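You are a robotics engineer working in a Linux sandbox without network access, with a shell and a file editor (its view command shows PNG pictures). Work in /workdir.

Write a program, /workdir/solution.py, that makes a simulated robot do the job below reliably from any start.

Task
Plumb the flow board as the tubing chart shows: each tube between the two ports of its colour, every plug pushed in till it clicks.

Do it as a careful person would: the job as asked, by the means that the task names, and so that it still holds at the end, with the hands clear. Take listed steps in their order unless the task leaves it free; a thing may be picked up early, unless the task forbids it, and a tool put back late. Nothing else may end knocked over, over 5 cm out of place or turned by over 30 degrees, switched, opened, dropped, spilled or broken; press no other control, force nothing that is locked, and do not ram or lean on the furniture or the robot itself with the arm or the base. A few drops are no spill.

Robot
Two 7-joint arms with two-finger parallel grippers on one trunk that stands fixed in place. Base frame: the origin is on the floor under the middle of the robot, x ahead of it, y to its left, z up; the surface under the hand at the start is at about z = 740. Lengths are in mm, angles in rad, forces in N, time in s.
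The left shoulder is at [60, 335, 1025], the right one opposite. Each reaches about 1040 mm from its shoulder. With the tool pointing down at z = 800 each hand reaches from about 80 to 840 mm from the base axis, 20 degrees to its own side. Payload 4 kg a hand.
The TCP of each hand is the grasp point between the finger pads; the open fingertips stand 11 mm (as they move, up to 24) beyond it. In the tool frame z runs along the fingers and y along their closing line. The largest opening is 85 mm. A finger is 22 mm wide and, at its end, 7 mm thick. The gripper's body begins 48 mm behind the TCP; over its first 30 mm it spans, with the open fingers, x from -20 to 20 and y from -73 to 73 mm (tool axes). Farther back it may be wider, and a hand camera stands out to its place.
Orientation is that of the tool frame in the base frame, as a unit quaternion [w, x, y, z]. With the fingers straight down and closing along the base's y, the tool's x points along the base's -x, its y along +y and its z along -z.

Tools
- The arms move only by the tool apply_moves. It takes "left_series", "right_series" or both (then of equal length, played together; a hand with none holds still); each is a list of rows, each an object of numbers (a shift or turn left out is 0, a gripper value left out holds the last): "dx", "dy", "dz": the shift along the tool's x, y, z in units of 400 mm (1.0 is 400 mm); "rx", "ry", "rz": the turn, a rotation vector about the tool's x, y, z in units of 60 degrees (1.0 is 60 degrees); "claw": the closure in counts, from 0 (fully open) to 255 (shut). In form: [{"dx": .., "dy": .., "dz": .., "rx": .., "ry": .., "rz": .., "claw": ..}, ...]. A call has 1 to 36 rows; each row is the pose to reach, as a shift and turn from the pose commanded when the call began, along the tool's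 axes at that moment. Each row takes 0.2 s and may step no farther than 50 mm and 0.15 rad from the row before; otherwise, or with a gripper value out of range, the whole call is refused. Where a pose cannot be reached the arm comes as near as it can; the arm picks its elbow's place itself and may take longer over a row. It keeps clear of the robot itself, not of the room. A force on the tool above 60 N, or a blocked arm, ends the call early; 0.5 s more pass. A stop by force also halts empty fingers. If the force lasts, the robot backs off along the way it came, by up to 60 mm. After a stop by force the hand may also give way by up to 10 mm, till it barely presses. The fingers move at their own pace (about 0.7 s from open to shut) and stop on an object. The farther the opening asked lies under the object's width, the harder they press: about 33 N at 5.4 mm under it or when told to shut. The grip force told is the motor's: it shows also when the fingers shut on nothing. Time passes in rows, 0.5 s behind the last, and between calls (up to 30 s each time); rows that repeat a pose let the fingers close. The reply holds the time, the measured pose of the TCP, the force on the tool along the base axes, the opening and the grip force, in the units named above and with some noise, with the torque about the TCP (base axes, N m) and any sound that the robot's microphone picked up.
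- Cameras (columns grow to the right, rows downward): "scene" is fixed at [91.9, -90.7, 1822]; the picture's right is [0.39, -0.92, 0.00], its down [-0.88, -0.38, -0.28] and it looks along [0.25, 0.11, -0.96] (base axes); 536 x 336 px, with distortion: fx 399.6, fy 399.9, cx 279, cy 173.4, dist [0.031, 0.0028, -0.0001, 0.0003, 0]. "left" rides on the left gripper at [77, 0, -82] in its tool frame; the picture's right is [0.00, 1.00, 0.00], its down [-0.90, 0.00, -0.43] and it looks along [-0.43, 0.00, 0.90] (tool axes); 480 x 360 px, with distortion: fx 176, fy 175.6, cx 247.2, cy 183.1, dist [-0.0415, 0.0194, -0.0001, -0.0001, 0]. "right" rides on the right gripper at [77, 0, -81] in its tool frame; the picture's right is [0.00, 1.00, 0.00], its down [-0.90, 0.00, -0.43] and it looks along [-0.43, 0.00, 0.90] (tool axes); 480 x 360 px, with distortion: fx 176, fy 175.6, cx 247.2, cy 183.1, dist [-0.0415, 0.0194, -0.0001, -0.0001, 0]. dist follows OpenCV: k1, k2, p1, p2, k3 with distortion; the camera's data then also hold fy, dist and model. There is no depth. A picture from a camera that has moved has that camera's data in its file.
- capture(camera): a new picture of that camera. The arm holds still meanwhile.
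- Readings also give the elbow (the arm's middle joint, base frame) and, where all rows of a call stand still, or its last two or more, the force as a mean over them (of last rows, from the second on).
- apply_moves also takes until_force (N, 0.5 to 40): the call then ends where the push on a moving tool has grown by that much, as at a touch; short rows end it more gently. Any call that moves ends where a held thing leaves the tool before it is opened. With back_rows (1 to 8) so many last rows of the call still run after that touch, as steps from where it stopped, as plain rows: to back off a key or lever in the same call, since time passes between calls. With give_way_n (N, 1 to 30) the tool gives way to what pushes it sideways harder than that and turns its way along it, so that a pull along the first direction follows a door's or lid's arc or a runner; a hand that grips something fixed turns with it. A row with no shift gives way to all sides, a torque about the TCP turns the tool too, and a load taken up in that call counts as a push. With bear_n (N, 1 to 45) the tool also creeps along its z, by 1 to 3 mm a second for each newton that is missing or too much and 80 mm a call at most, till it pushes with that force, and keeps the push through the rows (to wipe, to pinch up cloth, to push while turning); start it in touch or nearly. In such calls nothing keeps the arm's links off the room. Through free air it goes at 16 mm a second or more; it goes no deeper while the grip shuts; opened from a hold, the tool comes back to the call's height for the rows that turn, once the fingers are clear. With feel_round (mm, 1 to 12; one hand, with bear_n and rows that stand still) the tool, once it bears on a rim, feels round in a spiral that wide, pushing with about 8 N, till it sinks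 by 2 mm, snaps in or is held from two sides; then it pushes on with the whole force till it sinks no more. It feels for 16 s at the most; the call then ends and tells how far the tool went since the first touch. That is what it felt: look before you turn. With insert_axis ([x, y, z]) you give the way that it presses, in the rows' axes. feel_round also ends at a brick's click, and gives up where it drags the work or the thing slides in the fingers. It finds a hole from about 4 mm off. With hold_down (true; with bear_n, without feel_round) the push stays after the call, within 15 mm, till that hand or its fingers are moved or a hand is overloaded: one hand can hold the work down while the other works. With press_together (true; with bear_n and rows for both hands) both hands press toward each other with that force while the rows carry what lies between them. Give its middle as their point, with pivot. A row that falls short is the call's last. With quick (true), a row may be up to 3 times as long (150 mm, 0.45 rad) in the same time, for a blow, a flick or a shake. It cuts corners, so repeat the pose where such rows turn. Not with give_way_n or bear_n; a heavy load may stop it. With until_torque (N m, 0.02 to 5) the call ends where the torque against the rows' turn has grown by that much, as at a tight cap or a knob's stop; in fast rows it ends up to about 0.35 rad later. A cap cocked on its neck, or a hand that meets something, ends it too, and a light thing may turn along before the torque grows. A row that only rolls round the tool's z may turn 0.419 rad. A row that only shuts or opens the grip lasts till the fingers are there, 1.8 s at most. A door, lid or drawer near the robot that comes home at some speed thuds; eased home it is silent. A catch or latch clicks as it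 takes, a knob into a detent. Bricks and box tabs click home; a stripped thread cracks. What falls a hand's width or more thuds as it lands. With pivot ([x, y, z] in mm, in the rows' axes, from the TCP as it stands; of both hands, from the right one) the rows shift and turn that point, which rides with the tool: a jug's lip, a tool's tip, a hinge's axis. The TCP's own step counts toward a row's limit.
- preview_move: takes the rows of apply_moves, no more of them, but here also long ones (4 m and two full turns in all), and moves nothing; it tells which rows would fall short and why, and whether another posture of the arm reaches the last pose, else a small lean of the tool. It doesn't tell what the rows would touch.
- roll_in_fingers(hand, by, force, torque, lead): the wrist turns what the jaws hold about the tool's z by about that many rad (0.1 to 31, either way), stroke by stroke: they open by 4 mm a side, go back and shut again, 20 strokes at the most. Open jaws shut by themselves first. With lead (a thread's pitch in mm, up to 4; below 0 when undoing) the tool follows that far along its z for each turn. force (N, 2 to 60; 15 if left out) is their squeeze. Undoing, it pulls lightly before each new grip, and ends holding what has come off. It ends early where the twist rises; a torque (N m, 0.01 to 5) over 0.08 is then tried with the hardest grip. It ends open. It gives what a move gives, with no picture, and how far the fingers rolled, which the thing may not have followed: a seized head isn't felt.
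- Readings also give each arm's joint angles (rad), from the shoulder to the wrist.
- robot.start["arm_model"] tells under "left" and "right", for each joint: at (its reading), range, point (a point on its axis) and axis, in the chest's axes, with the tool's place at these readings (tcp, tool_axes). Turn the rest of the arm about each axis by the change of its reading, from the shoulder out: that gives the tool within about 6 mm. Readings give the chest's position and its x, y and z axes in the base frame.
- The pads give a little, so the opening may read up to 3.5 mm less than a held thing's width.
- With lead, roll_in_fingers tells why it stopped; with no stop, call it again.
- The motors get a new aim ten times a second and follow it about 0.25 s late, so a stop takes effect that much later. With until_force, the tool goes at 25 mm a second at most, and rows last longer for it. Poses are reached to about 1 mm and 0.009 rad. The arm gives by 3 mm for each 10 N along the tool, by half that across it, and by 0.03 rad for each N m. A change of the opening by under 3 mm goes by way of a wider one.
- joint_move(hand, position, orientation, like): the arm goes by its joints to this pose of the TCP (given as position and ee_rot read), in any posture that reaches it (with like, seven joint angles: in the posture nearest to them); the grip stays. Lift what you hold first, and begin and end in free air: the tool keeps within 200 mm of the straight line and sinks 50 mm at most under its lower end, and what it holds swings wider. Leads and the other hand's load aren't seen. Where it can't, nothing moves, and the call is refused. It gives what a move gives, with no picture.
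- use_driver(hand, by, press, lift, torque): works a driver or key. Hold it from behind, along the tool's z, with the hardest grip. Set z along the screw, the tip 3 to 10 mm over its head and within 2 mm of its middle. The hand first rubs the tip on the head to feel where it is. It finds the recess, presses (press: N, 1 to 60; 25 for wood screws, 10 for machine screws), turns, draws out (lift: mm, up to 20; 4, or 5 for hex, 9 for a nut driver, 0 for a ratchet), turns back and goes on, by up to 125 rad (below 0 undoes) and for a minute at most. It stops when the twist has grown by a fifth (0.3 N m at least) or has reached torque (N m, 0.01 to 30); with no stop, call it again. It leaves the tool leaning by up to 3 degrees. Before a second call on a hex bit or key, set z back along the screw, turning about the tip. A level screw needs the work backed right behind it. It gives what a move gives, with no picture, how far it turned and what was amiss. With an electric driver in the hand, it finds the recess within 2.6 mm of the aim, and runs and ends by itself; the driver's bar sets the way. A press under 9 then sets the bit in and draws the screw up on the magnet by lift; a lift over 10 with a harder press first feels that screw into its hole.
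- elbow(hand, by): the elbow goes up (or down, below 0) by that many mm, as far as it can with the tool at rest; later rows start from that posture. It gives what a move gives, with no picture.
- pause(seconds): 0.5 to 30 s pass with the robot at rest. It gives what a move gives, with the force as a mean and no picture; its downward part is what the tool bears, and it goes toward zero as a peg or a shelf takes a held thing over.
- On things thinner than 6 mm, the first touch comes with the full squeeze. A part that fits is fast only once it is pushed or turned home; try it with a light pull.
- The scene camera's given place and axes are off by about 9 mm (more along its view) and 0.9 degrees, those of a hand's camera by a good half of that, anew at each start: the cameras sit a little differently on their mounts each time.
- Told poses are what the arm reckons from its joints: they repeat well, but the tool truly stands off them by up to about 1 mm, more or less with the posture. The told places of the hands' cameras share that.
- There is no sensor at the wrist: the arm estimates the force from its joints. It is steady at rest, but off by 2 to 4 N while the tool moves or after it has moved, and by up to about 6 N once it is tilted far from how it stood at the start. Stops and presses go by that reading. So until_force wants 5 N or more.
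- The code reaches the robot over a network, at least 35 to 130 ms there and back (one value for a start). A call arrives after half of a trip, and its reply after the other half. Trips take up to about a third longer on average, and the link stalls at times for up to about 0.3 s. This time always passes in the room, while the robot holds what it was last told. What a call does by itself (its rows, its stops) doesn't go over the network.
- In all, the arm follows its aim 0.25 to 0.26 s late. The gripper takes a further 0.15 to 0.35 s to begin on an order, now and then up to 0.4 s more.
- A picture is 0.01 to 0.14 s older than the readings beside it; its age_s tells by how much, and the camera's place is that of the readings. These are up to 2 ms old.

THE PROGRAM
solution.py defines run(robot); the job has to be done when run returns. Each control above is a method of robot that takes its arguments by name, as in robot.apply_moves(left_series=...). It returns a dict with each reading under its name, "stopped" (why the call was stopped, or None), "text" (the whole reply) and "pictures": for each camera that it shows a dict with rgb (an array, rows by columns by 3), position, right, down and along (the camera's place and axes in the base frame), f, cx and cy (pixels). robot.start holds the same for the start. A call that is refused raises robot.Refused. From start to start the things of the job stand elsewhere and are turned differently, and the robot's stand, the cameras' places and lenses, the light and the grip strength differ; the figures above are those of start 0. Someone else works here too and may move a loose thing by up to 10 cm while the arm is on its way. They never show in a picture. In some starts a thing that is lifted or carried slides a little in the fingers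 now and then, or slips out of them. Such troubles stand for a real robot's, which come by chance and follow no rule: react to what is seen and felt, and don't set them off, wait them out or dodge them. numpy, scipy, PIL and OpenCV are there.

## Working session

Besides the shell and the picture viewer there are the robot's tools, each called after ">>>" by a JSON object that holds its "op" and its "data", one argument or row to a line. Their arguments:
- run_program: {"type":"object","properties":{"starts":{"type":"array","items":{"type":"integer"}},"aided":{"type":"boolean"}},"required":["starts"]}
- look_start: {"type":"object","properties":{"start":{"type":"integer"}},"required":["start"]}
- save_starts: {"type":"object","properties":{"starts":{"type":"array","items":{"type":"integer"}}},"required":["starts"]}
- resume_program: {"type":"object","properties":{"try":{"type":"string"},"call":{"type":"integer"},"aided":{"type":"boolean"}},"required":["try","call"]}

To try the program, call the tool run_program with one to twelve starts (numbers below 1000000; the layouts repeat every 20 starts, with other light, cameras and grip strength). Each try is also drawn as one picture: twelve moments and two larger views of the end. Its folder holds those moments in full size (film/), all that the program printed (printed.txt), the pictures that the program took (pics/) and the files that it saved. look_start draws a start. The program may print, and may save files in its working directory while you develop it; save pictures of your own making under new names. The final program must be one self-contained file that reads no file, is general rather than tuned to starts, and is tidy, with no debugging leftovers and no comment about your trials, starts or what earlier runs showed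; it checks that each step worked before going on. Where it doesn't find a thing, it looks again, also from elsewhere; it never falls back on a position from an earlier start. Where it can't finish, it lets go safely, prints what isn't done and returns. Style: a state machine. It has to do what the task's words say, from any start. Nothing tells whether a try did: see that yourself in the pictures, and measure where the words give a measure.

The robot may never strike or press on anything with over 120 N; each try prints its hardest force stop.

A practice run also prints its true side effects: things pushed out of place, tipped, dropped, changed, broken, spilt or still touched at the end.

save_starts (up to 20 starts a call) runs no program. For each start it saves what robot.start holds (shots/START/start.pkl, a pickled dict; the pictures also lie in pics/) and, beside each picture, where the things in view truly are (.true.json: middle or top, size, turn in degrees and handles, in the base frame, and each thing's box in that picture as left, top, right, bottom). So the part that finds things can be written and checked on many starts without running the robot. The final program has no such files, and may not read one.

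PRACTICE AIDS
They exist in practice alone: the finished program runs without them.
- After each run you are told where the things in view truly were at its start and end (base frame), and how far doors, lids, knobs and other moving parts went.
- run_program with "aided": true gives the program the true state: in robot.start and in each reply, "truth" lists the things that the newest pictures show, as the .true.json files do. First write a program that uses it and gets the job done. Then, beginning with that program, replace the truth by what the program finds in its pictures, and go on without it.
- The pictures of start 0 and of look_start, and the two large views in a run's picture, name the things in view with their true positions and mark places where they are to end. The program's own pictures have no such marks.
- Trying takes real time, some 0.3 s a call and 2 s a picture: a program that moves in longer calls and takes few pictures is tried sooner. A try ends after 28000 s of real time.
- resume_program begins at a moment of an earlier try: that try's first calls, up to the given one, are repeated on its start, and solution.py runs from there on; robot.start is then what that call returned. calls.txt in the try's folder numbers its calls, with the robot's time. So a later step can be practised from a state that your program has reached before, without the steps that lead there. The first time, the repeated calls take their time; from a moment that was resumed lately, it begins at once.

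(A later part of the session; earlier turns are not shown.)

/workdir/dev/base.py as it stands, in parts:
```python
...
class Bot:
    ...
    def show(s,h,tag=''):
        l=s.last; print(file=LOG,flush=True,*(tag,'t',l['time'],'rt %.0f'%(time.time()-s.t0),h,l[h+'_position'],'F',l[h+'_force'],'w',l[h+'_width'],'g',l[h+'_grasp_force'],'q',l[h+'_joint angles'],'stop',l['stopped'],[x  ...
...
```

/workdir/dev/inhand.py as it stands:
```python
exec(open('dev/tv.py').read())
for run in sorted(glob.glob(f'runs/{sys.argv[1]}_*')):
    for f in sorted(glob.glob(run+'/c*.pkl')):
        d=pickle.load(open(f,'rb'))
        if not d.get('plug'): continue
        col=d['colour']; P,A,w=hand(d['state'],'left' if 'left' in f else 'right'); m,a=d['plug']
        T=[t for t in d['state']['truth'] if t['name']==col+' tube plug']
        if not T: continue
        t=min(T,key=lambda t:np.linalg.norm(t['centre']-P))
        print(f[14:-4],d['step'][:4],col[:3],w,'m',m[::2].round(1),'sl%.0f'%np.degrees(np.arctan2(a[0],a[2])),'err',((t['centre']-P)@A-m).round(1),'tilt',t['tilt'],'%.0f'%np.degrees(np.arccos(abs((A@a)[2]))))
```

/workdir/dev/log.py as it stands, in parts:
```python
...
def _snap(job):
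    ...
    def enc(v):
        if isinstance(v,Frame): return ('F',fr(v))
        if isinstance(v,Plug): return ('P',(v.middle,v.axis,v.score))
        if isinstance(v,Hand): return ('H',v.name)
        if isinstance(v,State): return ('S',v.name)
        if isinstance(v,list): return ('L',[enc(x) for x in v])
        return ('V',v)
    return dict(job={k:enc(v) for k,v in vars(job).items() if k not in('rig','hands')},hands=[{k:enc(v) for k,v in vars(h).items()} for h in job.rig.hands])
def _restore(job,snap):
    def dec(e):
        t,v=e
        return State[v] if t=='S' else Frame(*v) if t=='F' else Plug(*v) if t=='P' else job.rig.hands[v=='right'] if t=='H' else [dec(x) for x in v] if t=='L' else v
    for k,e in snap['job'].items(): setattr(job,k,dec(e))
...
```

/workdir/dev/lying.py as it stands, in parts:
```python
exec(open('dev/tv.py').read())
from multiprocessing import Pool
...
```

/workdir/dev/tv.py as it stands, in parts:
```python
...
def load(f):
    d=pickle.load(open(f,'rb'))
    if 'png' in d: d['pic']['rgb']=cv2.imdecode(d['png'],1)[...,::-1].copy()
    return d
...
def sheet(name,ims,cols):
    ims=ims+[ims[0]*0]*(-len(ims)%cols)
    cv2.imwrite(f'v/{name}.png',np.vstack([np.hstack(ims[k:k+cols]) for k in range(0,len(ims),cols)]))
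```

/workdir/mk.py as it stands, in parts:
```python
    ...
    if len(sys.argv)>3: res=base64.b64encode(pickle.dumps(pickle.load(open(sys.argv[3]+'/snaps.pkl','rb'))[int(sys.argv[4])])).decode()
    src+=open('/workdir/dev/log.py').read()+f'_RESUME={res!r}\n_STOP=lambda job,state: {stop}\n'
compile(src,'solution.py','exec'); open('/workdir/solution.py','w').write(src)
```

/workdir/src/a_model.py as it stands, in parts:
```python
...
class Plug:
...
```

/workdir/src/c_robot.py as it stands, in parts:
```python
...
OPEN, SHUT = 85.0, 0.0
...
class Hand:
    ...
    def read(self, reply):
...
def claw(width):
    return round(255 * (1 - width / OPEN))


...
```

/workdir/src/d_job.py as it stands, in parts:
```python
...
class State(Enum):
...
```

>>> {"op": "run_program", "data": {
  "starts": [0,5,8,11,14,16,1,4],
  "aided": true
}}

```text
start 0: the program crashed; ended at 405 s after 261 calls; force stops 0; side effects: flow red tube b is still touched; picture: runs/020_start0/film.png
truly, at the start (base frame, mm): red tube middle [447.0, -254.0, 743.0]; red tube plug middle [359.0, -200.0, 747.0], turned 69.0 degrees; red tube plug middle [364.0, -244.0, 747.0], turned 137.0 degrees; yellow tube middle [515.0, -214.0, 743.0]; yellow tube plug middle [484.0, -60.0, 747.0], turned 8.0 degrees; yellow tube plug middle [546.0, -369.0, 747.0], turned -172.0 degrees; blue tube middle [442.0, -314.0, 743.0]; blue tube plug middle [345.0, -321.0, 747.0], turned 111.0 degrees; blue tube plug middle [369.0, -378.0, 747.0], turned 109.0 degrees; green tube middle [369.0, 415.0, 743.0]; green tube plug middle [282.0, 458.0, 747.0], turned 82.0 degrees; green tube plug middle [274.0, 392.0, 747.0], turned 82.0 degrees; black tube middle [392.0, 268.0, 743.0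]; black tube plug middle [318.0, 332.0, 747.0], turned 67.0 degrees; black tube plug middle [294.0, 271.0, 747.0], turned 67.0 degrees; flow board middle [330.0, 41.0, 762.0], turned -90.0 degrees
truly, at the end (base frame, mm): red tube middle [446.0, -219.0, 745.0]; red tube plug middle [361.0, -192.0, 749.0], turned 143.0 degrees; red tube plug middle [361.0, -220.0, 747.0], turned 105.0 degrees; yellow tube middle [325.0, 118.0, 872.0]; yellow tube plug middle [344.0, 118.0, 795.0], turned 74.0 degrees; yellow tube plug middle [343.0, 72.0, 796.0], turned -68.0 degrees; blue tube middle [308.0, 12.0, 834.0]; blue tube plug middle [390.0, 21.0, 795.0], turned -70.0 degrees; blue tube plug middle [298.0, 73.0, 797.0], turned 54.0 degrees; green tube middle [322.0, -114.0, 856.0]; green tube plug middle [390.0, -104.0, 795.0], turned -48.0 degrees; green tube plug middle [315.0, -44.0, 796.0], turned 70.0 degrees; black tube middle [264.0, -78.0, 865.0]; black tube plug middle [262.0, 1.0, 795.0], turned 71.0 degrees; black tube plug middle [315.0, -89.0, 795.0], turned -91.0 degrees; flow board middle [330.0, 41.0, 762.0], turned -90.0 degrees
pick_up (red): the right hand shut to 0.0 mm, not on a plug
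Traceback (most recent call last):
  File "solution.py", line 1254, in run
    state = job.step(state)
  File "solution.py", line 1310, in _lstep
    _SNAPS[_N[0]]=dict(_snap(self),state=state.name,n=_N[0]); _pk.dump(_SNAPS,open('snaps.pkl','wb'))
                                                              ~~~~~~~~^^^^^^^^^^^^^^^^^^^^^^^^^^^^^^^
_pickle.PicklingError: Can't pickle <enum 'State'>: import of module '<run_path>' failed

start 5: the program ran to its end; ended at 584 s after 376 calls; force stops 0; side effects: none; picture: runs/020_start5/film.png
truly, at the start (base frame, mm): red tube middle [510.0, -291.0, 743.0]; red tube plug middle [439.0, -224.0, 747.0], turned 64.0 degrees; red tube plug middle [413.0, -284.0, 747.0], turned 65.0 degrees; yellow tube middle [635.0, -298.0, 744.0]; yellow tube plug middle [648.0, -140.0, 747.0], turned -8.0 degrees; yellow tube plug middle [624.0, -455.0, 747.0], turned -107.0 degrees; blue tube middle [634.0, -349.0, 743.0]; blue tube plug middle [538.0, -320.0, 747.0], turned 92.0 degrees; blue tube plug middle [546.0, -391.0, 747.0], turned 93.0 degrees; green tube middle [563.0, 444.0, 743.0]; green tube plug middle [466.0, 430.0, 747.0], turned 116.0 degrees; green tube plug middle [497.0, 372.0, 747.0], turned 116.0 degrees; black tube middle [615.0, 306.0, 743.0]; black tube plug middle [517.0, 297.0, 747.0], turned 113.0 degrees; black tube plug middle [545.0, 237.0, 747.0], turned 113.0 degrees; flow board middle [486.0, 8.0, 762.0], turned -87.0 degrees
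truly, at the end (base frame, mm): red tube middle [519.0, 99.0, 836.0]; red tube plug middle [509.0, 150.0, 795.0], turned 80.0 degrees; red tube plug middle [449.0, 84.0, 795.0], turned -71.0 degrees; yellow tube middle [463.0, 100.0, 819.0]; yellow tube plug middle [497.0, 40.0, 795.0], turned -61.0 degrees; yellow tube plug middle [495.0, 86.0, 795.0], turned 72.0 degrees; blue tube middle [518.0, 45.0, 803.0]; blue tube plug middle [451.0, 38.0, 795.0], turned 87.0 degrees; blue tube plug middle [547.0, -9.0, 796.0], turned -11.0 degrees; green tube middle [479.0, -148.0, 821.0]; green tube plug middle [552.0, -134.0, 795.0], turned -52.0 degrees; green tube plug middle [474.0, -77.0, 795.0], turned 70.0 degrees; black tube middle [477.0, -62.0, 801.0]; black tube plug middle [420.0, -34.0, 795.0], turned 8.0 degrees; black tube plug middle [477.0, -122.0, 795.0], turned -88.0 degrees; flow board middle [486.0, 8.0, 762.0], turned -87.0 degrees
finish: apply_moves was refused: -1 is not a number from 0 to 255
finish: apply_moves was refused: -1 is not a number from 0 to 255
All tubes are plumbed as the chart shows.

start 8: the program crashed; ended at 380 s after 250 calls; force stops 0; side effects: flow yellow tube a is still touched; picture: runs/020_start8/film.png
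truly, at the start (base frame, mm): red tube middle [422.0, -266.0, 743.0]; red tube plug middle [336.0, -219.0, 747.0], turned 79.0 degrees; red tube plug middle [327.0, -284.0, 747.0], turned 78.0 degrees; yellow tube middle [490.0, -226.0, 744.0]; yellow tube plug middle [459.0, -71.0, 747.0], turned 9.0 degrees; yellow tube plug middle [522.0, -381.0, 747.0], turned -86.0 degrees; blue tube middle [502.0, -326.0, 743.0]; blue tube plug middle [413.0, -340.0, 747.0], turned 119.0 degrees; blue tube plug middle [423.0, -388.0, 747.0], turned 109.0 degrees; green tube middle [384.0, 368.0, 743.0]; green tube plug middle [314.0, 437.0, 747.0], turned 63.0 degrees; green tube plug middle [287.0, 377.0, 747.0], turned 63.0 degrees; black tube middle [343.0, 268.0, 743.0]; black tube plug middle [248.0, 291.0, 747.0], turned 94.0 degrees; black tube plug middle [255.0, 226.0, 747.0], turned 94.0 degrees; tubing chart middle [651.0, -28.0, 873.0], turned -80.0 degrees
truly, at the end (base frame, mm): red tube middle [422.0, -266.0, 743.0]; red tube plug middle [336.0, -219.0, 747.0], turned 79.0 degrees; red tube plug middle [327.0, -284.0, 747.0], turned 78.0 degrees; yellow tube middle [385.0, -140.0, 1118.0]; yellow tube plug middle [386.0, -98.0, 1258.0], turned -50.0 degrees; yellow tube plug middle [385.0, -144.0, 960.0], turned -70.0 degrees; blue tube middle [368.0, 47.0, 814.0]; blue tube plug middle [300.0, 38.0, 795.0], turned 87.0 degrees; blue tube plug middle [392.0, -15.0, 795.0], turned -20.0 degrees; green tube middle [343.0, -143.0, 871.0]; green tube plug middle [316.0, -78.0, 795.0], turned 70.0 degrees; green tube plug middle [390.0, -140.0, 795.0], turned -95.0 degrees; black tube middle [284.0, -100.0, 878.0]; black tube plug middle [263.0, -32.0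, 795.0], turned 71.0 degrees; black tube plug middle [315.0, -123.0, 795.0], turned -89.0 degrees; flow board middle [332.0, 7.0, 762.0], turned -91.0 degrees
catch (yellow): the hanging plug isn't to be seen
Traceback (most recent call last):
  File "solution.py", line 1254, in run
    state = job.step(state)
  File "solution.py", line 1310, in _lstep
    _SNAPS[_N[0]]=dict(_snap(self),state=state.name,n=_N[0]); _pk.dump(_SNAPS,open('snaps.pkl','wb'))
                                                              ~~~~~~~~^^^^^^^^^^^^^^^^^^^^^^^^^^^^^^^
_pickle.PicklingError: Can't pickle <enum 'State'>: import of module '<run_path>' failed

start 11: the program crashed; ended at 508 s after 310 calls; force stops 0; side effects: flow red tube a is still touched; flow red tube b is still touched; picture: runs/020_start11/film.png
truly, at the start (base frame, mm): red tube middle [403.0, -228.0, 743.0]; red tube plug middle [307.0, -206.0, 747.0], turned 95.0 degrees; red tube plug middle [315.0, -272.0, 747.0], turned 95.0 degrees; yellow tube middle [512.0, -303.0, 743.0]; yellow tube plug middle [511.0, -145.0, 747.0], turned -3.0 degrees; yellow tube plug middle [506.0, -460.0, 747.0], turned -8.0 degrees; blue tube middle [432.0, -382.0, 743.0]; blue tube plug middle [336.0, -359.0, 747.0], turned 95.0 degrees; blue tube plug middle [345.0, -425.0, 747.0], turned 93.0 degrees; green tube middle [456.0, 338.0, 743.0]; green tube plug middle [373.0, 389.0, 747.0], turned 76.0 degrees; green tube plug middle [360.0, 324.0, 747.0], turned 76.0 degrees; black tube middle [379.0, 225.0, 743.0]; black tube plug middle [291.0, 266.0, 747.0], turned 83.0 degrees; black tube plug middle [285.0, 201.0, 747.0], turned 83.0 degrees; flow board middle [365.0, -4.0, 762.0],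 turned -88.0 degrees
truly, at the end (base frame, mm): red tube middle [345.0, 159.0, 929.0]; red tube plug middle [331.0, 233.0, 880.0], turned 87.0 degrees; red tube plug middle [321.0, 82.0, 833.0], turned -72.0 degrees; yellow tube middle [347.0, 92.0, 826.0]; yellow tube plug middle [376.0, 73.0, 796.0], turned 51.0 degrees; yellow tube plug middle [377.0, 27.0, 795.0], turned -46.0 degrees; blue tube middle [403.0, 41.0, 804.0]; blue tube plug middle [331.0, 26.0, 796.0], turned 94.0 degrees; blue tube plug middle [426.0, -22.0, 796.0], turned -71.0 degrees; green tube middle [386.0, -151.0, 872.0]; green tube plug middle [352.0, -89.0, 795.0], turned 70.0 degrees; green tube plug middle [429.0, -148.0, 795.0], turned -92.0 degrees; black tube middle [316.0, -114.0, 876.0]; black tube plug middle [298.0, -46.0, 795.0], turned 70.0 degrees; black tube plug middle [354.0, -135.0, 795.0], turned -95.0 degrees; flow board middle [365.0, -4.0, 762.0], turned -88.0 degrees
plug_in (red): the plug didn't click in the port 'injector 1'
Traceback (most recent call last):
  File "solution.py", line 1254, in run
    state = job.step(state)
  File "solution.py", line 1310, in _lstep
    _SNAPS[_N[0]]=dict(_snap(self),state=state.name,n=_N[0]); _pk.dump(_SNAPS,open('snaps.pkl','wb'))
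                                                              ~~~~~~~~^^^^^^^^^^^^^^^^^^^^^^^^^^^^^^^
_pickle.PicklingError: Can't pickle <enum 'State'>: import of module '<run_path>' failed

start 14: the program crashed; ended at 397 s after 255 calls; force stops 0; side effects: none; picture: runs/020_start14/film.png
truly, at the start (base frame, mm): red tube middle [329.0, -314.0, 742.0]; red tube plug middle [243.0, -271.0, 747.0], turned 83.0 degrees; red tube plug middle [235.0, -336.0, 747.0], turned 83.0 degrees; yellow tube middle [498.0, -268.0, 743.0]; yellow tube plug middle [491.0, -110.0, 747.0], turned -3.0 degrees; yellow tube plug middle [504.0, -426.0, 747.0], turned -89.0 degrees; blue tube middle [491.0, -329.0, 744.0]; blue tube plug middle [397.0, -304.0, 747.0], turned -92.0 degrees; blue tube plug middle [402.0, -370.0, 747.0], turned -72.0 degrees; green tube middle [425.0, 362.0, 743.0]; green tube plug middle [328.0, 365.0, 747.0], turned 106.0 degrees; green tube plug middle [348.0, 302.0, 747.0], turned 106.0 degrees; black tube middle [400.0, 224.0, 743.0]; black tube plug middle [306.0, 249.0, 747.0], turned 93.0 degrees; black tube plug middle [311.0, 183.0, 747.0], turned 93.0 degrees; tubing chart middle [646.0, -66.0, 873.0], turned -92.0 degrees
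truly, at the end (base frame, mm): red tube middle [329.0, -313.0, 742.0]; red tube plug middle [243.0, -271.0, 747.0], turned 82.0 degrees; red tube plug middle [235.0, -336.0, 747.0], turned -95.0 degrees; yellow tube middle [460.0, -324.0, 744.0]; yellow tube plug middle [472.0, -222.0, 747.0], turned 143.0 degrees; yellow tube plug middle [524.0, -278.0, 747.0], turned -16.0 degrees; blue tube middle [392.0, -18.0, 810.0]; blue tube plug middle [328.0, -31.0, 795.0], turned 85.0 degrees; blue tube plug middle [420.0, -83.0, 795.0], turned -70.0 degrees; green tube middle [345.0, -182.0, 816.0]; green tube plug middle [417.0, -209.0, 795.0], turned -82.0 degrees; green tube plug middle [344.0, -147.0, 795.0], turned -178.0 degrees; black tube middle [271.0, -178.0, 835.0]; black tube plug middle [342.0, -192.0, 795.0], turned -49.0 degrees; black tube plug middle [291.0, -101.0, 795.0], turned 70.0 degrees; tubing chart middle [646.0, -66.0, 873.0], turned -92.0 degrees
pick_up (yellow): no plug of this tube can be got at
Traceback (most recent call last):
  File "solution.py", line 1254, in run
    state = job.step(state)
  File "solution.py", line 1310, in _lstep
    _SNAPS[_N[0]]=dict(_snap(self),state=state.name,n=_N[0]); _pk.dump(_SNAPS,open('snaps.pkl','wb'))
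                                                              ~~~~~~~~^^^^^^^^^^^^^^^^^^^^^^^^^^^^^^^
_pickle.PicklingError: Can't pickle <enum 'State'>: import of module '<run_path>' failed

start 16: the program crashed; ended at 160 s after 93 calls; force stops 0; side effects: flow black tube b is still touched; picture: runs/020_start16/film.png
truly, at the start (base frame, mm): red tube middle [517.0, -343.0, 743.0]; red tube plug middle [420.0, -350.0, 747.0], turned 111.0 degrees; red tube plug middle [446.0, -410.0, 747.0], turned 111.0 degrees; yellow tube middle [620.0, -378.0, 743.0]; yellow tube plug middle [593.0, -223.0, 747.0], turned 7.0 degrees; yellow tube plug middle [648.0, -534.0, 747.0], turned -173.0 degrees; blue tube middle [481.0, -487.0, 743.0]; blue tube plug middle [383.0, -482.0, 747.0], turned 105.0 degrees; blue tube plug middle [402.0, -546.0, 747.0], turned 105.0 degrees; green tube middle [508.0, 294.0, 743.0]; green tube plug middle [411.0, 284.0, 747.0], turned 113.0 degrees; green tube plug middle [439.0, 224.0, 747.0], turned 113.0 degrees; black tube middle [444.0, 95.0, 743.0]; black tube plug middle [387.0, 174.0, 747.0], turned 52.0 degrees; black tube plug middle [350.0, 120.0, 747.0], turned 57.0 degrees; flow board middle [455.0, -110.0, 763.0], turned -93.0 degrees
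truly, at the end (base frame, mm): red tube middle [517.0, -343.0, 743.0]; red tube plug middle [420.0, -350.0, 747.0], turned 111.0 degrees; red tube plug middle [446.0, -410.0, 747.0], turned 111.0 degrees; yellow tube middle [620.0, -378.0, 743.0]; yellow tube plug middle [593.0, -223.0, 747.0], turned 7.0 degrees; yellow tube plug middle [648.0, -534.0, 747.0], turned -173.0 degrees; blue tube middle [481.0, -487.0, 743.0]; blue tube plug middle [383.0, -482.0, 747.0], turned 105.0 degrees; blue tube plug middle [402.0, -546.0, 747.0], turned 105.0 degrees; green tube middle [508.0, 294.0, 743.0]; green tube plug middle [411.0, 284.0, 747.0], turned 113.0 degrees; green tube plug middle [439.0, 224.0, 747.0], turned 113.0 degrees; black tube middle [364.0, -237.0, 834.0]; black tube plug middle [434.0, -240.0, 795.0], turned -44.0 degrees; black tube plug middle [389.0, -139.0, 832.0], turned 67.0 degrees; flow board middle [455.0, -110.0, 762.0], turned -92.0 degrees
plug_in (black): the plug didn't click in the port 'waste'
Traceback (most recent call last):
  File "solution.py", line 1254, in run
    state = job.step(state)
  File "solution.py", line 1310, in _lstep
    _SNAPS[_N[0]]=dict(_snap(self),state=state.name,n=_N[0]); _pk.dump(_SNAPS,open('snaps.pkl','wb'))
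                                                              ~~~~~~~~^^^^^^^^^^^^^^^^^^^^^^^^^^^^^^^
_pickle.PicklingError: Can't pickle <enum 'State'>: import of module '<run_path>' failed

start 1: the program crashed; ended at 298 s after 187 calls; force stops 0; side effects: flow blue tube b is still touched; flow blue tube is still touched; picture: runs/020_start1/film.png
truly, at the start (base frame, mm): red tube middle [532.0, -277.0, 744.0]; red tube plug middle [441.0, -242.0, 747.0], turned -94.0 degrees; red tube plug middle [439.0, -306.0, 747.0], turned -75.0 degrees; yellow tube middle [577.0, -278.0, 744.0]; yellow tube plug middle [537.0, -125.0, 747.0], turned 15.0 degrees; yellow tube plug middle [610.0, -432.0, 747.0], turned -167.0 degrees; blue tube middle [392.0, -321.0, 742.0]; blue tube plug middle [291.0, -295.0, 747.0], turned 118.0 degrees; blue tube plug middle [328.0, -350.0, 747.0], turned 122.0 degrees; green tube middle [417.0, 403.0, 743.0]; green tube plug middle [324.0, 433.0, 747.0], turned 90.0 degrees; green tube plug middle [326.0, 367.0, 747.0], turned 90.0 degrees; black tube middle [505.0, 244.0, 743.0]; black tube plug middle [414.0, 280.0, 747.0], turned 86.0 degrees; black tube plug middle [413.0, 214.0, 747.0], turned 86.0 degrees; tubing chart middle [731.0, 7.0, 873.0], turned -71.0 degrees
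truly, at the end (base frame, mm): red tube middle [532.0, -277.0, 744.0]; red tube plug middle [441.0, -242.0, 747.0], turned -94.0 degrees; red tube plug middle [439.0, -306.0, 747.0], turned -88.0 degrees; yellow tube middle [577.0, -278.0, 744.0]; yellow tube plug middle [537.0, -125.0, 747.0], turned 15.0 degrees; yellow tube plug middle [610.0, -432.0, 747.0], turned -167.0 degrees; blue tube middle [496.0, 139.0, 865.0]; blue tube plug middle [527.0, 74.0, 747.0], turned -132.0 degrees; blue tube plug middle [451.0, 133.0, 927.0], turned -45.0 degrees; green tube middle [405.0, -161.0, 854.0]; green tube plug middle [378.0, -89.0, 795.0], turned 70.0 degrees; green tube plug middle [455.0, -147.0, 795.0], turned -94.0 degrees; black tube middle [382.0, -73.0, 801.0]; black tube plug middle [325.0, -45.0, 795.0], turned 22.0 degrees; black tube plug middle [379.0, -134.0, 795.0], turned -88.0 degrees; flow board middle [392.0, -3.0, 762.0], turned -89.0 degrees
plug_in (blue): the plug slipped from the right hand
Traceback (most recent call last):
  File "solution.py", line 1254, in run
    state = job.step(state)
  File "solution.py", line 1310, in _lstep
    _SNAPS[_N[0]]=dict(_snap(self),state=state.name,n=_N[0]); _pk.dump(_SNAPS,open('snaps.pkl','wb'))
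                                                              ~~~~~~~~^^^^^^^^^^^^^^^^^^^^^^^^^^^^^^^
_pickle.PicklingError: Can't pickle <enum 'State'>: import of module '<run_path>' failed

start 4: the program crashed; ended at 324 s after 193 calls; force stops 0; side effects: flow blue tube a is still touched; flow blue tube is still touched; picture: runs/020_start4/film.png
truly, at the start (base frame, mm): red tube middle [494.0, -227.0, 744.0]; red tube plug middle [396.0, -233.0, 747.0], turned 110.0 degrees; red tube plug middle [423.0, -293.0, 747.0], turned -172.0 degrees; yellow tube middle [542.0, -231.0, 743.0]; yellow tube plug middle [554.0, -74.0, 747.0], turned -4.0 degrees; yellow tube plug middle [525.0, -388.0, 747.0], turned 168.0 degrees; blue tube middle [393.0, -307.0, 743.0]; blue tube plug middle [296.0, -318.0, 747.0], turned 114.0 degrees; blue tube plug middle [325.0, -378.0, 747.0], turned 114.0 degrees; green tube middle [447.0, 356.0, 743.0]; green tube plug middle [365.0, 408.0, 747.0], turned 76.0 degrees; green tube plug middle [350.0, 344.0, 747.0], turned 76.0 degrees; black tube middle [477.0, 209.0, 743.0]; black tube plug middle [399.0, 269.0, 747.0], turned 70.0 degrees; black tube plug middle [379.0, 206.0, 747.0], turned 75.0 degrees; tubing chart middle [684.0, -6.0, 873.0], turned -88.0 degrees
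truly, at the end (base frame, mm): red tube middle [463.0, -293.0, 743.0]; red tube plug middle [390.0, -228.0, 747.0], turned -111.0 degrees; red tube plug middle [368.0, -282.0, 747.0], turned 63.0 degrees; yellow tube middle [542.0, -231.0, 743.0]; yellow tube plug middle [554.0, -74.0, 747.0], turned -4.0 degrees; yellow tube plug middle [525.0, -388.0, 747.0], turned 168.0 degrees; blue tube middle [463.0, 39.0, 911.0]; blue tube plug middle [452.0, 140.0, 879.0], turned 83.0 degrees; blue tube plug middle [449.0, -9.0, 800.0], turned -77.0 degrees; green tube middle [417.0, -154.0, 872.0]; green tube plug middle [382.0, -95.0, 795.0], turned 69.0 degrees; green tube plug middle [463.0, -146.0, 795.0], turned -90.0 degrees; black tube middle [386.0, -78.0, 802.0]; black tube plug middle [324.0, -55.0, 795.0], turned 45.0 degrees; black tube plug middle [386.0, -139.0, 795.0], turned -95.0 degrees; flow board middle [388.0, -8.0, 762.0], turned -84.0 degrees
plug_in (blue): the plug slipped from the right hand
Traceback (most recent call last):
  File "solution.py", line 1254, in run
    state = job.step(state)
  File "solution.py", line 1310, in _lstep
    _SNAPS[_N[0]]=dict(_snap(self),state=state.name,n=_N[0]); _pk.dump(_SNAPS,open('snaps.pkl','wb'))
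                                                              ~~~~~~~~^^^^^^^^^^^^^^^^^^^^^^^^^^^^^^^
_pickle.PicklingError: Can't pickle <enum 'State'>: import of module '<run_path>' failed
```

```bash
cd /workdir && python - <<'E'
s=open('dev/log.py').read()
s=s.replace("        if isinstance(v,State): return ('S',v.name)\n","        if isinstance(v,State): return ('S',v.name)\n        if isinstance(v,Counter): return ('C',[((k[0],k[1].name) if isinstance(k,tuple) else k,n) for k,n in v.items()])\n")
s=s.replace("return State[v] if t=='S'","return Counter({(k[0],State[k[1]]) if isinstance(k,tuple) else k:n for k,n in v}) if t=='C' else State[v] if t=='S'")
open('dev/log.py','w').write(s)
s=open('src/c_robot.py').read()
s=s.replace("return round(255 * (1 - width / OPEN))","return round(255 * max(1 - width / OPEN, 0))")
open('src/c_robot.py','w').write(s)
E
cat > tl.sh <<'E'
#!/bin/bash
# tl.sh run nlines [width] [skip-regex] [end line]
sed -e 's/array(//g; s/np.float64(//g; s/np.float32(//g; s/Plug(middle=//g; s/  */ /g; s/\(\.[0-9][0-9]\)[0-9]*/\1/g; s/ q\[[^]]*\]//g; s/ r[0-9]* moves |//' /workdir/runs/$1/log.txt | head -${5:-100000} | grep -vE "${4:-choices|capture|stirred|pause}" | tail -$2 | cut -c1-${3:-170}
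E
chmod +x tl.sh; for s in 1 4; do echo "-- $s"; ./tl.sh 020_start$s 11 230; done; python dev/inhand.py 020 | grep -E "PLUG" | awk '{$3="";print}' | cut -c1-100
```

```text
-- 1
 # hanging [436.14, -60.31, 984.81]), axis=[ 0.12, 0.36, -0.93]), score=0.72)) [411.37 -50. 975. ]
181 t286.6 L [434.8, -54.0, 1004.7] h85 r-5 l25 F[3, 3, 0] w45.2 g0 
 # now [436.14, -60.31, 984.81]), axis=[ 0.12, 0.36, -0.93]), score=0.72)) [435.59, -62.25, 983.92]), axis=[ 0.13, 0.36, -0.93]), score=0.75)) 2.21
183 t288.6 L [434.8, -54.0, 1004.6] h85 r-5 l25 F[1, 1, -1] w26.1 g0 
184 t289.9 L [434.8, -54.0, 1004.5] h85 r-5 l25 F[1, 0, -1] w13.9 g36 
 # held [ 2.7 , -0. , 20.58]), axis=[0.75, 0. , 0.66]), score=0.0) True
 # 176.0
== PLUG_IN blue after call 185
186 t295.0 L [453.0, 115.5, 1018.5] h72 r-1 l45 F[1, 2, -1] w13.9 g35 | R [449.6, -49.2, 1021.1] h-73 r0 l38 F[2, 0, 1] w13.6 g36 
187 t297.8 L [456.5, 148.6, 944.6] h70 r-0 l48 F[1, 2, -1] w13.9 g36 | R [457.9, -40.8, 896.0] h-70 r-0 l42 F[4, 0, 0] w0.0 g26 ['stopped in row 12 (right hand): the held thing left the tool; the commanded pose is now the measured
!! plug_in (blue): the plug slipped from the right hand
-- 4
 # hanging [403.94, -43.25, 970.65]), axis=[-0.03, -0.07, -1. ]), score=0.76)) [408.46 -50. 975. ]
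187 t311.4 L [405.9, -32.1, 987.5] h85 r1 l44 F[2, -1, -1] w45.2 g0 
 # now [403.94, -43.25, 970.65]), axis=[-0.03, -0.07, -1. ]), score=0.76)) [404.1 , -41.98, 970.94]), axis=[-0.03, -0.07, -1. ]), score=0.97)) 1.31
189 t312.9 L [406.0, -31.9, 987.5] h85 r1 l44 F[2, -1, -1] w26.0 g0 
190 t314.3 L [405.9, -31.9, 987.5] h85 r1 l44 F[2, -1, -1] w14.0 g23 
 # held [ 3.5 , -0. , 20.06]), axis=[ 0.64, -0. , 0.77]), score=0.0) True
 # 176.0
== PLUG_IN blue after call 191
192 t319.5 L [445.8, 119.2, 1016.9] h73 r0 l41 F[1, 0, -1] w14.0 g23 | R [448.0, -47.7, 1021.2] h-73 r0 l37 F[-1, 0, -1] w13.6 g22 
193 t323.5 L [453.8, 147.8, 897.6] h70 r0 l39 F[2, 0, 0] w14.0 g23 | R [456.6, -38.1, 848.3] h-70 r-0 l41 F[-1, -1, 0] w2.8 g23 
!! plug_in (blue): the plug slipped from the right hand
0/c067_right PLUG  13.5 m [ 3.9 20.1] sl40 err [-0.1 -0.3 0.8] tilt 1 0
0/c079_left PLUG  13.5 m [-1.6 24.5] sl42 err [-0.1 -0. -1. ] tilt 4 0
0/c120_right PLUG  13.5 m [ 4.2 19.9] sl42 err [-0.2 -0.2 0.7] tilt 1 0
0/c132_left PLUG  13.5 m [-1.3 24.6] sl42 err [-0.8 0.4 -0.7] tilt 1 0
0/c174_right PLUG  13.5 m [-1.9 25. ] sl42 err [-0.3 0.2 1.8] tilt 1 0
0/c186_left PLUG  14.0 m [ 4.7 20.2] sl40 err [ 0.9 0.8 -0.3] tilt 2 0
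0/c226_right PLUG  13.5 m [-1.5 25.5] sl43 err [-0.6 0.4 -0.2] tilt 5 0
0/c238_left PLUG  14.0 m [ 3. 22.] sl39 err [0.7 0.6 0.1] tilt 1 0
1/c082_right PLUG  13.9 m [ 4. 19.9] sl40 err [-0.7 -0.5 0.6] tilt 1 0
1/c094_left PLUG  13.6 m [ 3.9 19.6] sl40 err [ 0.7 -0. 1.6] tilt 1 0
1/c135_right PLUG  13.6 m [ 4.4 20.7] sl40 err [-0.7 -0.5 0.5] tilt 0 0
1/c147_left PLUG  13.6 m [-1.4 25.3] sl44 err [-1. -0.5 1.9] tilt 1 0
11/c066_right PLUG  13.7 m [ 3.6 20.5] sl40 err [ 0.4 -0.1 0.1] tilt 0 0
11/c078_left PLUG  13.7 m [-1. 25.5] sl42 err [-1.6 0.7 -0.5] tilt 1 0
11/c121_right PLUG  13.7 m [ 3.3 20.5] sl39 err [1.8 0.1 0.3] tilt 1 0
11/c133_left PLUG  13.7 m [-0.8 24.9] sl43 err [-1.7 -0.3 -1.1] tilt 1 0
11/c176_right PLUG  13.7 m [-1.2 25. ] sl41 err [-0.6 0.7 -0.3] tilt 4 0
11/c188_left PLUG  13.7 m [ 2.8 22.5] sl40 err [ 0.8 0.3 -2.3] tilt 1 0
11/c195_left PLUG  13.7 m [ 2.8 22.5] sl40 err [ 1. -0. -2.1] tilt 1 0
11/c239_right PLUG  13.7 m [-1.9 25.3] sl42 err [-2.2 0.4 -0.3] tilt 3 0
11/c252_left PLUG  14.1 m [ 3.5 19.9] sl40 err [-0.2 -0.1 0.7] tilt 0 0
11/c294_right PLUG  13.7 m [-1.4 25.2] sl41 err [-2.6 0.4 1.2] tilt 16 0
11/c303_right PLUG  13.7 m [-1.4 25.2] sl41 err [-2.7 0.1 1. ] tilt 12 0
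14/c066_right PLUG  13.7 m [ 3.5 19.9] sl40 err [ 0.8 -0.3 -0.4] tilt 1 0
14/c078_left PLUG  13.7 m [-0.9 24.6] sl43 err [-0.2 -0.5 1.7] tilt 1 0
14/c149_right PLUG  14.0 m [ 3.6 20.7] sl39 err [ 0.5 -0.4 -0. ] tilt 0 0
14/c161_left PLUG  13.7 m [ 3.2 19.7] sl47 err [-0.7 -0.3 0.9] tilt 1 0
14/c202_right PLUG  13.7 m [-1.8 25.5] sl42 err [-0.6 -0.2 -0.2] tilt 0 0
14/c214_left PLUG  14.0 m [ 2.9 23.5] sl41 err [ 1.8 0.2 -3.4] tilt 3 0
14/c221_left PLUG  14.0 m [ 2.9 23.5] sl41 err [ 1.7 0.1 -3.5] tilt 3 1
16/c064_right PLUG  13.7 m [ 3.2 19.9] sl40 err [ 0.7 -0.2 -1.1] tilt 1 0
16/c076_left PLUG  13.7 m [-1.6 25.4] sl42 err [-0.6 0.9 -2.2] tilt 33 0
16/c086_left PLUG  13.7 m [-1.6 25.4] sl42 err [-0.3 0.2 -3.9] tilt 40 0
4/c083_right PLUG  14.0 m [ 4.3 18.6] sl42 err [ 1.8 -0.4 -0.8] tilt 0 0
4/c090_right PLUG  14.0 m [ 4.3 18.6] sl42 err [ 0.8 -0.1 -0.7] tilt 0 0
4/c097_left PLUG  13.6 m [ 3.6 20.3] sl39 err [1.4 0.8 0.2] tilt 1 0
4/c138_right PLUG  13.6 m [ 1.8 24.9] sl40 err [ 3.2 -0.4 -4.1] tilt 1 0
4/c145_right PLUG  13.6 m [ 1.8 24.9] sl40 err [ 3.4 0.2 -4.5] tilt 2 1
4/c152_left PLUG  13.6 m [-1.1 24.6] sl41 err [0.1 0.1 0.6] tilt 2 0
5/c096_right PLUG  14.1 m [ 4.2 19.4] sl40 err [ 0.8 0.6 -0.1] tilt 0 0
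5/c108_left PLUG  14.1 m [ 3.1 20.2] sl40 err [-0.3 0.5 0.6] tilt 1 0
5/c148_right PLUG  14.1 m [ 0.8 24.1] sl40 err [ 3.1 -0.1 -3.9] tilt 1 0
5/c155_right PLUG  14.1 m [ 0.8 24.1] sl40 err [ 2.9 0.6 -3.4] tilt 1 0
5/c162_left PLUG  13.7 m [-1.6 24.3] sl42 err [-0.7 0.1 1.8] tilt 0 0
5/c221_right PLUG  14.1 m [ 4. 19.6] sl40 err [ 1. 0.2 -0.5] tilt 1 0
5/c233_left PLUG  14.1 m [ 4.3 19.6] sl40 err [-0. 0.5 0.9] tilt 0 0
5/c274_right PLUG  14.1 m [-1.9 25.1] sl41 err [ 1.3 -0.3 -0.5] tilt 2 0
5/c286_left PLUG  13.7 m [ 4.1 19.9] sl40 err [-0.3 0.7 0.6] tilt 0 0
5/c332_right PLUG  13.7 m [-1.8 25.1] sl41 err [-0.4 0.5 0.4] tilt 2 0
5/c345_left PLUG  14.1 m [ 4. 20.1] sl40 err [-0.5 0.2 0.9] tilt 1 0
8/c067_right PLUG  14.0 m [ 3.9 19. ] sl42 err [ 1.6 -0.9 0.3] tilt 1 0
8/c074_right PLUG  14.0 m [ 3.9 19. ] sl42 err [ 0.7 -0.8 0.3] tilt 1 0
8/c081_left PLUG  13.5 m [-1.6 25.1] sl42 err [-0.1 0.2 -1.2] tilt 3 0
8/c123_right PLUG  13.5 m [ 4.2 20.5] sl41 err [ 0.6 -0.7 0.3] tilt 0 0
8/c130_right PLUG  13.5 m [ 4.2 20.5] sl41 err [ 1.1 -1.1 0.1] tilt 1 1
8/c137_left PLUG  13.5 m [-1.6 24.8] sl43 err [-0.2 0.3 0.2] tilt 1 0
8/c194_right PLUG  14.0 m [ 3.6 20.6] sl39 err [ 1. -1.2 0.2] tilt 1 0
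8/c206_left PLUG  14.0 m [ 3.8 19.8] sl40 err [ 0.8 0.1 -0.3] tilt 1 0
```

```bash
cd /workdir && python dev/catches.py 020 | cut -c1-150; for s in 0 14; do echo "-- $s"; ./tl.sh 020_start$s 12 200; done
```

```text
0 c061_r bla [383.  44. 971.] [-0.02  0.07 -1.  ] err [ 0.7 -0.3  0.4] tilt 5 0 sw 0 push 0/1 close [1. 0. 0.] 5
0 c114_r gre [397.  56. 971.] [ 0.02  0.13 -0.99] err [ 1.3 -0.1  0.8] tilt 6 8 sw 0 push 0/1 close [2. 0. 0.] 7
0 c168_l blu [392. -43. 969.] [ 0.02 -0.1  -1.  ] err [-0.9 -1.   0.3] tilt 4 0 sw 0 push 0/2 close [-1.  0.  0.] 3
0 c220_l yel [384. -39. 993.] [ 0.01 -0.02 -1.  ] err [-1.4 -0.5  0.9] tilt 1 0 sw 0 push 3/3 close [-1.  0.  0.] 2
1 c059_r bla [400.  41. 969.] [-0.05  0.06 -1.  ] err [-0.4 -1.   0.8] tilt 6 0 sw 0 push 0/1 close [-1.  0.  0.] 6
1 c076_l bla [435. -55. 980.] [-0.08 -0.29 -0.95] err [-0.7  0.7  1.5] tilt 17 18 sw 0 push 0/1 close [-1.  0.  0.] 17
1 c129_r gre [398.  53. 971.] [-0.05  0.1  -0.99] err [-0.7 -1.   0.1] tilt 7 8 sw 0 push 0/0 close [1. 0. 0.] 7
1 c182_l blu [436. -60. 985.] [ 0.12  0.36 -0.93] err [-0.9  0.7  1.8] tilt 23 22 sw 0 push 2/2 close [ 0.  0. -1.] 24
11 c060_r bla [374.  53. 971.] [-0.05  0.11 -0.99] err [-0.1  0.   0.9] tilt 7 8 sw 0 push 0/1 close [0. 0. 0.] 7
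11 c115_r gre [382.  45. 972.] [-0.01  0.06 -1.  ] err [-0.   0.9  0.4] tilt 5 0 sw 0 push 0/1 close [0. 0. 0.] 5
11 c170_l blu [376. -43. 971.] [-0.06 -0.1  -0.99] err [-1.1 -0.1  0.2] tilt 5 8 sw 0 push 0/3 close [-1.  0.  0.] 5
11 c233_l yel [389. -44. 993.] [-0.01 -0.01 -1.  ] err [-1.1 -0.   0.7] tilt 1 0 sw 0 push 0/1 close [-2.  0.  0.] 2
11 c288_l red [375. -36. 963.] [-0.06 -0.07 -1.  ] err [-1.2  0.7  0.2] tilt 7 0 sw 0 push 2/3 close [-3.  0.  0.] 6
14 c060_r bla [396.  54. 969.] [ 0.04  0.1  -0.99] err [-0.1  0.9  0.3] tilt 6 8 sw 0 push 0/1 close [0. 0. 0.] 6
14 c112_r gre [396.  59. 984.] [ 0.05  0.06 -1.  ] err [0.8 1.1 0.5] tilt 6 0 sw 0 push 0/7
14 c121_r gre [396.  59. 984.] [ 0.04  0.09 -1.  ] err [0.7 0.9 0.4] tilt 6 0 sw 0 push 0/2 close [1. 1. 0.] 6
14 c143_l gre [362. -56. 989.] [ 0.71  0.16 -0.69] err [1.5 1.1 1.2] tilt 47 46 sw 0 push 0/2 close [1. 0. 1.] 36
14 c196_l blu [379. -54. 969.] [-0.04 -0.16 -0.99] err [ 1.3 -0.5  0.6] tilt 6 8 sw 0 push 0/4 close [2. 0. 0.] 5
16 c058_r bla [438.  39. 956.] [ 0.04  0.09 -0.99] err [-0.1  1.6  0.1] tilt 5 8 sw 0 push 0/1 close [0. 0. 0.] 6
4 c060_r bla [402.  54. 966.] [-0.05  0.14 -0.99] err [-0.1  1.9  0.1] tilt 7 8 sw 0 push 0/1 close [0. 0. 0.] 7
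4 c077_l bla [423. -49. 980.] [ 0.03 -0.27 -0.96] err [ 0.1 -1.3  1.1] tilt 15 16 sw 0 push 0/1 close [1. 0. 0.] 15
4 c132_r gre [398.  44. 971.] [-0.04  0.06 -1.  ] err [1.7 0.4 0.7] tilt 6 0 sw 0 push 0/6 close [2. 0. 0.] 6
4 c188_l blu [404. -43. 971.] [-0.03 -0.07 -1.  ] err [-0.1 -1.2  0.6] tilt 4 0 sw 0 push 0/1 close [1. 0. 0.] 3
5 c073_r bla [423.  44. 968.] [-0.04  0.08 -1.  ] err [-1.2  0.7  1. ] tilt 4 0 sw 0 push 0/2 close [0. 0. 0.] 5
5 c090_l bla [454. -57. 979.] [-0.16 -0.28 -0.95] err [-0.2  1.4  0.3] tilt 18 18 sw 0 push 0/1 close [0. 0. 0.] 18
5 c142_r gre [441.  52. 971.] [ 0.04  0.12 -0.99] err [-0.1 -0.3  0.8] tilt 6 8 sw 0 push 0/4 close [0. 0. 0.] 6
5 c198_l blu [422. -53. 969.] [-0.05 -0.09 -0.99] err [-0.1  1.4  0.3] tilt 6 8 sw 0 push 0/0 close [0. 0. 0.] 6
5 c215_r blu [452.  58. 979.] [-0.16  0.28 -0.95] err [-0.8  0.6  1. ] tilt 17 18 sw 1 push 1/1 close [0. 0. 0.] 17
5 c268_l yel [427. -50. 992.] [-0.02 -0.06 -1.  ] err [0.1 1.  1.1] tilt 4 0 sw 0 push 0/1 close [ 1. -1.  0.] 4
5 c326_l red [427. -51. 970.] [-0.05 -0.09 -0.99] err [ 0.   0.5 -0.1] tilt 6 8 sw 0 push 0/1 close [1. 0. 0.] 5
8 c061_r bla [373.  48. 970.] [-0.09  0.11 -0.99] err [-0.6  0.7  0.3] tilt 7 8 sw 0 push 0/1 close [0. 0. 0.] 7
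8 c117_r gre [376.  44. 973.] [-0.01  0.07 -1.  ] err [0.9 0.3 0.7] tilt 4 0 sw 0 push 0/1 close [1. 0. 0.] 4
8 c171_l blu [381. -49. 969.] [-0.04 -0.09 -1.  ] err [ 0.7 -1.3 -0.1] tilt 6 0 sw 0 push 0/1 close [ 1. -1.  0.] 6
8 c188_r blu [408.  57. 980.] [-0.08  0.25 -0.97] err [ 0.8 -0.2  0.2] tilt 17 14 sw 0 push 0/2 close [1. 0. 0.] 17
-- 0
== PICK_UP red after call 248
249 t388.0 L [332.6, 330.6, 1070.1] h-0 r0 l0 F[0, 0, -2] w29.5 g0 | R [331.6, -249.2, 1068.9] h0 r0 l-0 F[0, 0, -1] w29.5 g0 
250 t390.7 r615 joint_move | R [331.6, -249.9, 1070.2] h-0 r-0 l-0 F[0, 0, 1] w29.5 g0 
251 t392.2 L [331.4, 330.7, 1070.2] h-0 r-0 l-0 F[0, 0, 1] w85.2 g0 | R [331.1, -248.8, 1070.0] h0 r-0 l0 F[0, -1, 1] w85.2 g0 
254 t396.2 R [363.3, -219.1, 916.5] h-70 r0 l0 F[0, -1, -2] w60.5 g0 
256 t396.2 r623 preview_move | R [363.3, -219.1, 916.5] h-70 r0 l0 F[0, -1, -2] w60.5 g0 ['every row is in reach']
257 t400.4 R [364.9, -218.4, 821.9] h14 r0 l0 F[0, 0, 0] w60.5 g0 
 # fit [ 362.51, -219.11, 746.72]), axis=[-0.97, -0.24, -0.01]), score=0.91)) (-1, 0, (-2, 0, 19), 0.06)
259 t401.8 R [364.3, -218.8, 801.1] h14 r0 l0 F[0, 0, -1] w30.5 g0 
260 t403.8 R [363.7, -218.3, 777.4] h14 r0 l0 F[0, 2, 1] w30.5 g0 {'until_force': 10} ["stopped in row 1 (right hand): the force on the tool changed by as much as was asked; the commanded pose now lie
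261 t404.9 R [365.3, -218.9, 777.9] h14 r0 l0 F[0, 1, 0] w0.0 g24 
!! pick_up (red): the right hand shut to 0.0 mm, not on a plug
-- 14
235 t364.4 L [340.5, 47.5, 1070.0] h60 r0 l-0 F[0, 0, 0] w85.0 g0 | R [340.0, -171.8, 1068.9] h-60 r0 l-0 F[0, -1, 0] w84.6 g0 
238 t367.7 R [524.6, -287.3, 916.2] h-70 r-0 l-0 F[0, -2, 1] w60.1 g0 
240 t371.4 R [359.9, -351.4, 1070.0] h0 r0 l-0 F[0, 1, -1] w60.1 g0 
241 t374.2 R [464.9, -225.9, 933.7] h-70 r-0 l-0 F[0, -1, 1] w60.1 g0 
243 t378.0 R [360.0, -351.6, 1070.7] h-0 r0 l0 F[-1, 0, 0] w60.1 g0 
244 t380.4 L [359.2, 369.2, 1068.6] h30 r-0 l0 F[-1, 0, -2] w85.0 g0 | R [361.6, -491.8, 1069.7] h-30 r-0 l-0 F[-1, 2, 1] w84.6 g0 
247 t384.1 R [310.7, -134.8, 961.8] h-70 r-0 l-0 F[-1, 0, 2] w60.1 g0 
249 t387.4 R [360.7, -352.2, 1070.7] h-0 r0 l0 F[0, 1, 2] w60.1 g0 
250 t389.5 L [450.2, 137.8, 1070.0] h-0 r0 l0 F[1, 0, -1] w85.0 g0 | R [450.6, -260.9, 1069.7] h0 r0 l0 F[-1, 0, 1] w84.6 g0 
253 t393.2 R [525.2, -282.5, 917.0] h-70 r0 l-0 F[-1, 2, 0] w60.1 g0 
255 t396.9 R [360.8, -350.6, 1071.5] h-0 r-0 l0 F[1, 1, 1] w60.1 g0 
!! pick_up (yellow): no plug of this tube can be got at
```

```bash
cd /workdir && ./tl.sh 020_start14 42 140 'L \[|R \[' | tail -24; cat > dev/show.py <<'E'
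exec(open('dev/tv.py').read())
# show.py run cols n1 n2 ...
ims=[]
for n in sys.argv[3:]:
    run,n=n.split(':') if ':' in n else (sys.argv[1],n)
    f=glob.glob(f'runs/{run}/c{int(n):03d}_*.pkl')[0]; im=load(f)['pic']['rgb'][...,::-1].copy()
    im=cv2.resize(im,(480,360)); cv2.putText(im,f[5:-4],(4,14),0,0.45,(0,0,255),1); ims.append(im)
sheet('a',ims,int(sys.argv[2]))
E
python dev/show.py 020_start14 3 239 242 254 020_start16:64 020_start16:76 020_start11:294
```

```text
 # choices [ 448.94, -247.04, 746.95]), axis=[-0.47, -0.88, 0.01]), score=0.16)) 0.05 [0, 0, 0, 0, 0]
239 t367.7 r620 capture c239_right
 # choices [ 524.59, -277.28, 746.25]), axis=[ 0.31, 0.95, -0.01]), score=0.86)) 0.64 [0, 0, 0, 0, 0]
 # choices [ 471.16, -220.87, 746.64]), axis=[ 0.56, 0.83, -0.01]), score=0.52)) 0.32 [0, 0, 0, 0, 0]
242 t374.2 r627 capture c242_right
 # choices [ 471.86, -221.45, 746.68]), axis=[0.59, 0.81, 0. ]), score=0.93)) 0.5 [0, 0, 0, 0, 0]
 # choices [ 524.62, -277.71, 746.2 ]), axis=[0.3 , 0.95, 0.01]), score=0.76)) 0.32 [0, 0, 0, 0, 0]
245 t380.4 r631 capture c245_left
246 t380.4 r632 capture c246_right
 # choices [ 471.91, -224.78, 746.84]), axis=[0.34, 0.94, 0.02]), score=0.53)) 0.53 [0, 0, 0, 0, 0]
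 # choices [ 471.62, -221.74, 746.8 ]), axis=[ 0.59, 0.81, -0.02]), score=0.55)) 0.40 [0, 0, 0, 0, 0]
 # choices [ 524.47, -277.68, 746.5 ]), axis=[ 0.32, 0.95, -0.01]), score=0.49)) 0.14 [0, 0, 0, 0, 0]
 # choices [ 311.46, -134.93, 792.17]), axis=[0.98, 0.2 , 0. ]), score=0.19)) 0.08 [8, 8, 8, 8, 4]
248 t384.1 r636 capture c248_right
251 t389.5 r642 capture c251_left
252 t389.5 r643 capture c252_right
 # choices [ 471.5 , -225.57, 746.58]), axis=[0.61, 0.79, 0. ]), score=0.53)) 0.41 [0, 0, 0, 0, 0]
 # choices [ 524.54, -281.78, 746.61]), axis=[0.31, 0.95, 0. ]), score=0.47)) 0.16 [2, 0, 0, 0, 0]
 # choices [ 471.99, -221.22, 746.7 ]), axis=[0.62, 0.78, 0. ]), score=0.85)) 0.55 [0, 0, 0, 0, 0]
 # choices [ 524.56, -277.59, 746.04]), axis=[ 0.31, 0.95, -0. ]), score=0.67)) 0.32 [0, 0, 0, 0, 0]
254 t393.2 r647 capture c254_right
 # choices [ 524.32, -277.79, 746.4 ]), axis=[ 0.31, 0.95, -0. ]), score=0.85)) 0.35 [0, 0, 0, 0, 0]
 # choices [ 471.34, -221.14, 746.8 ]), axis=[ 0.57, 0.82, -0.01]), score=0.77)) 0.50 [0, 0, 0, 0, 0]
!! pick_up (yellow): no plug of this tube can be got at
```

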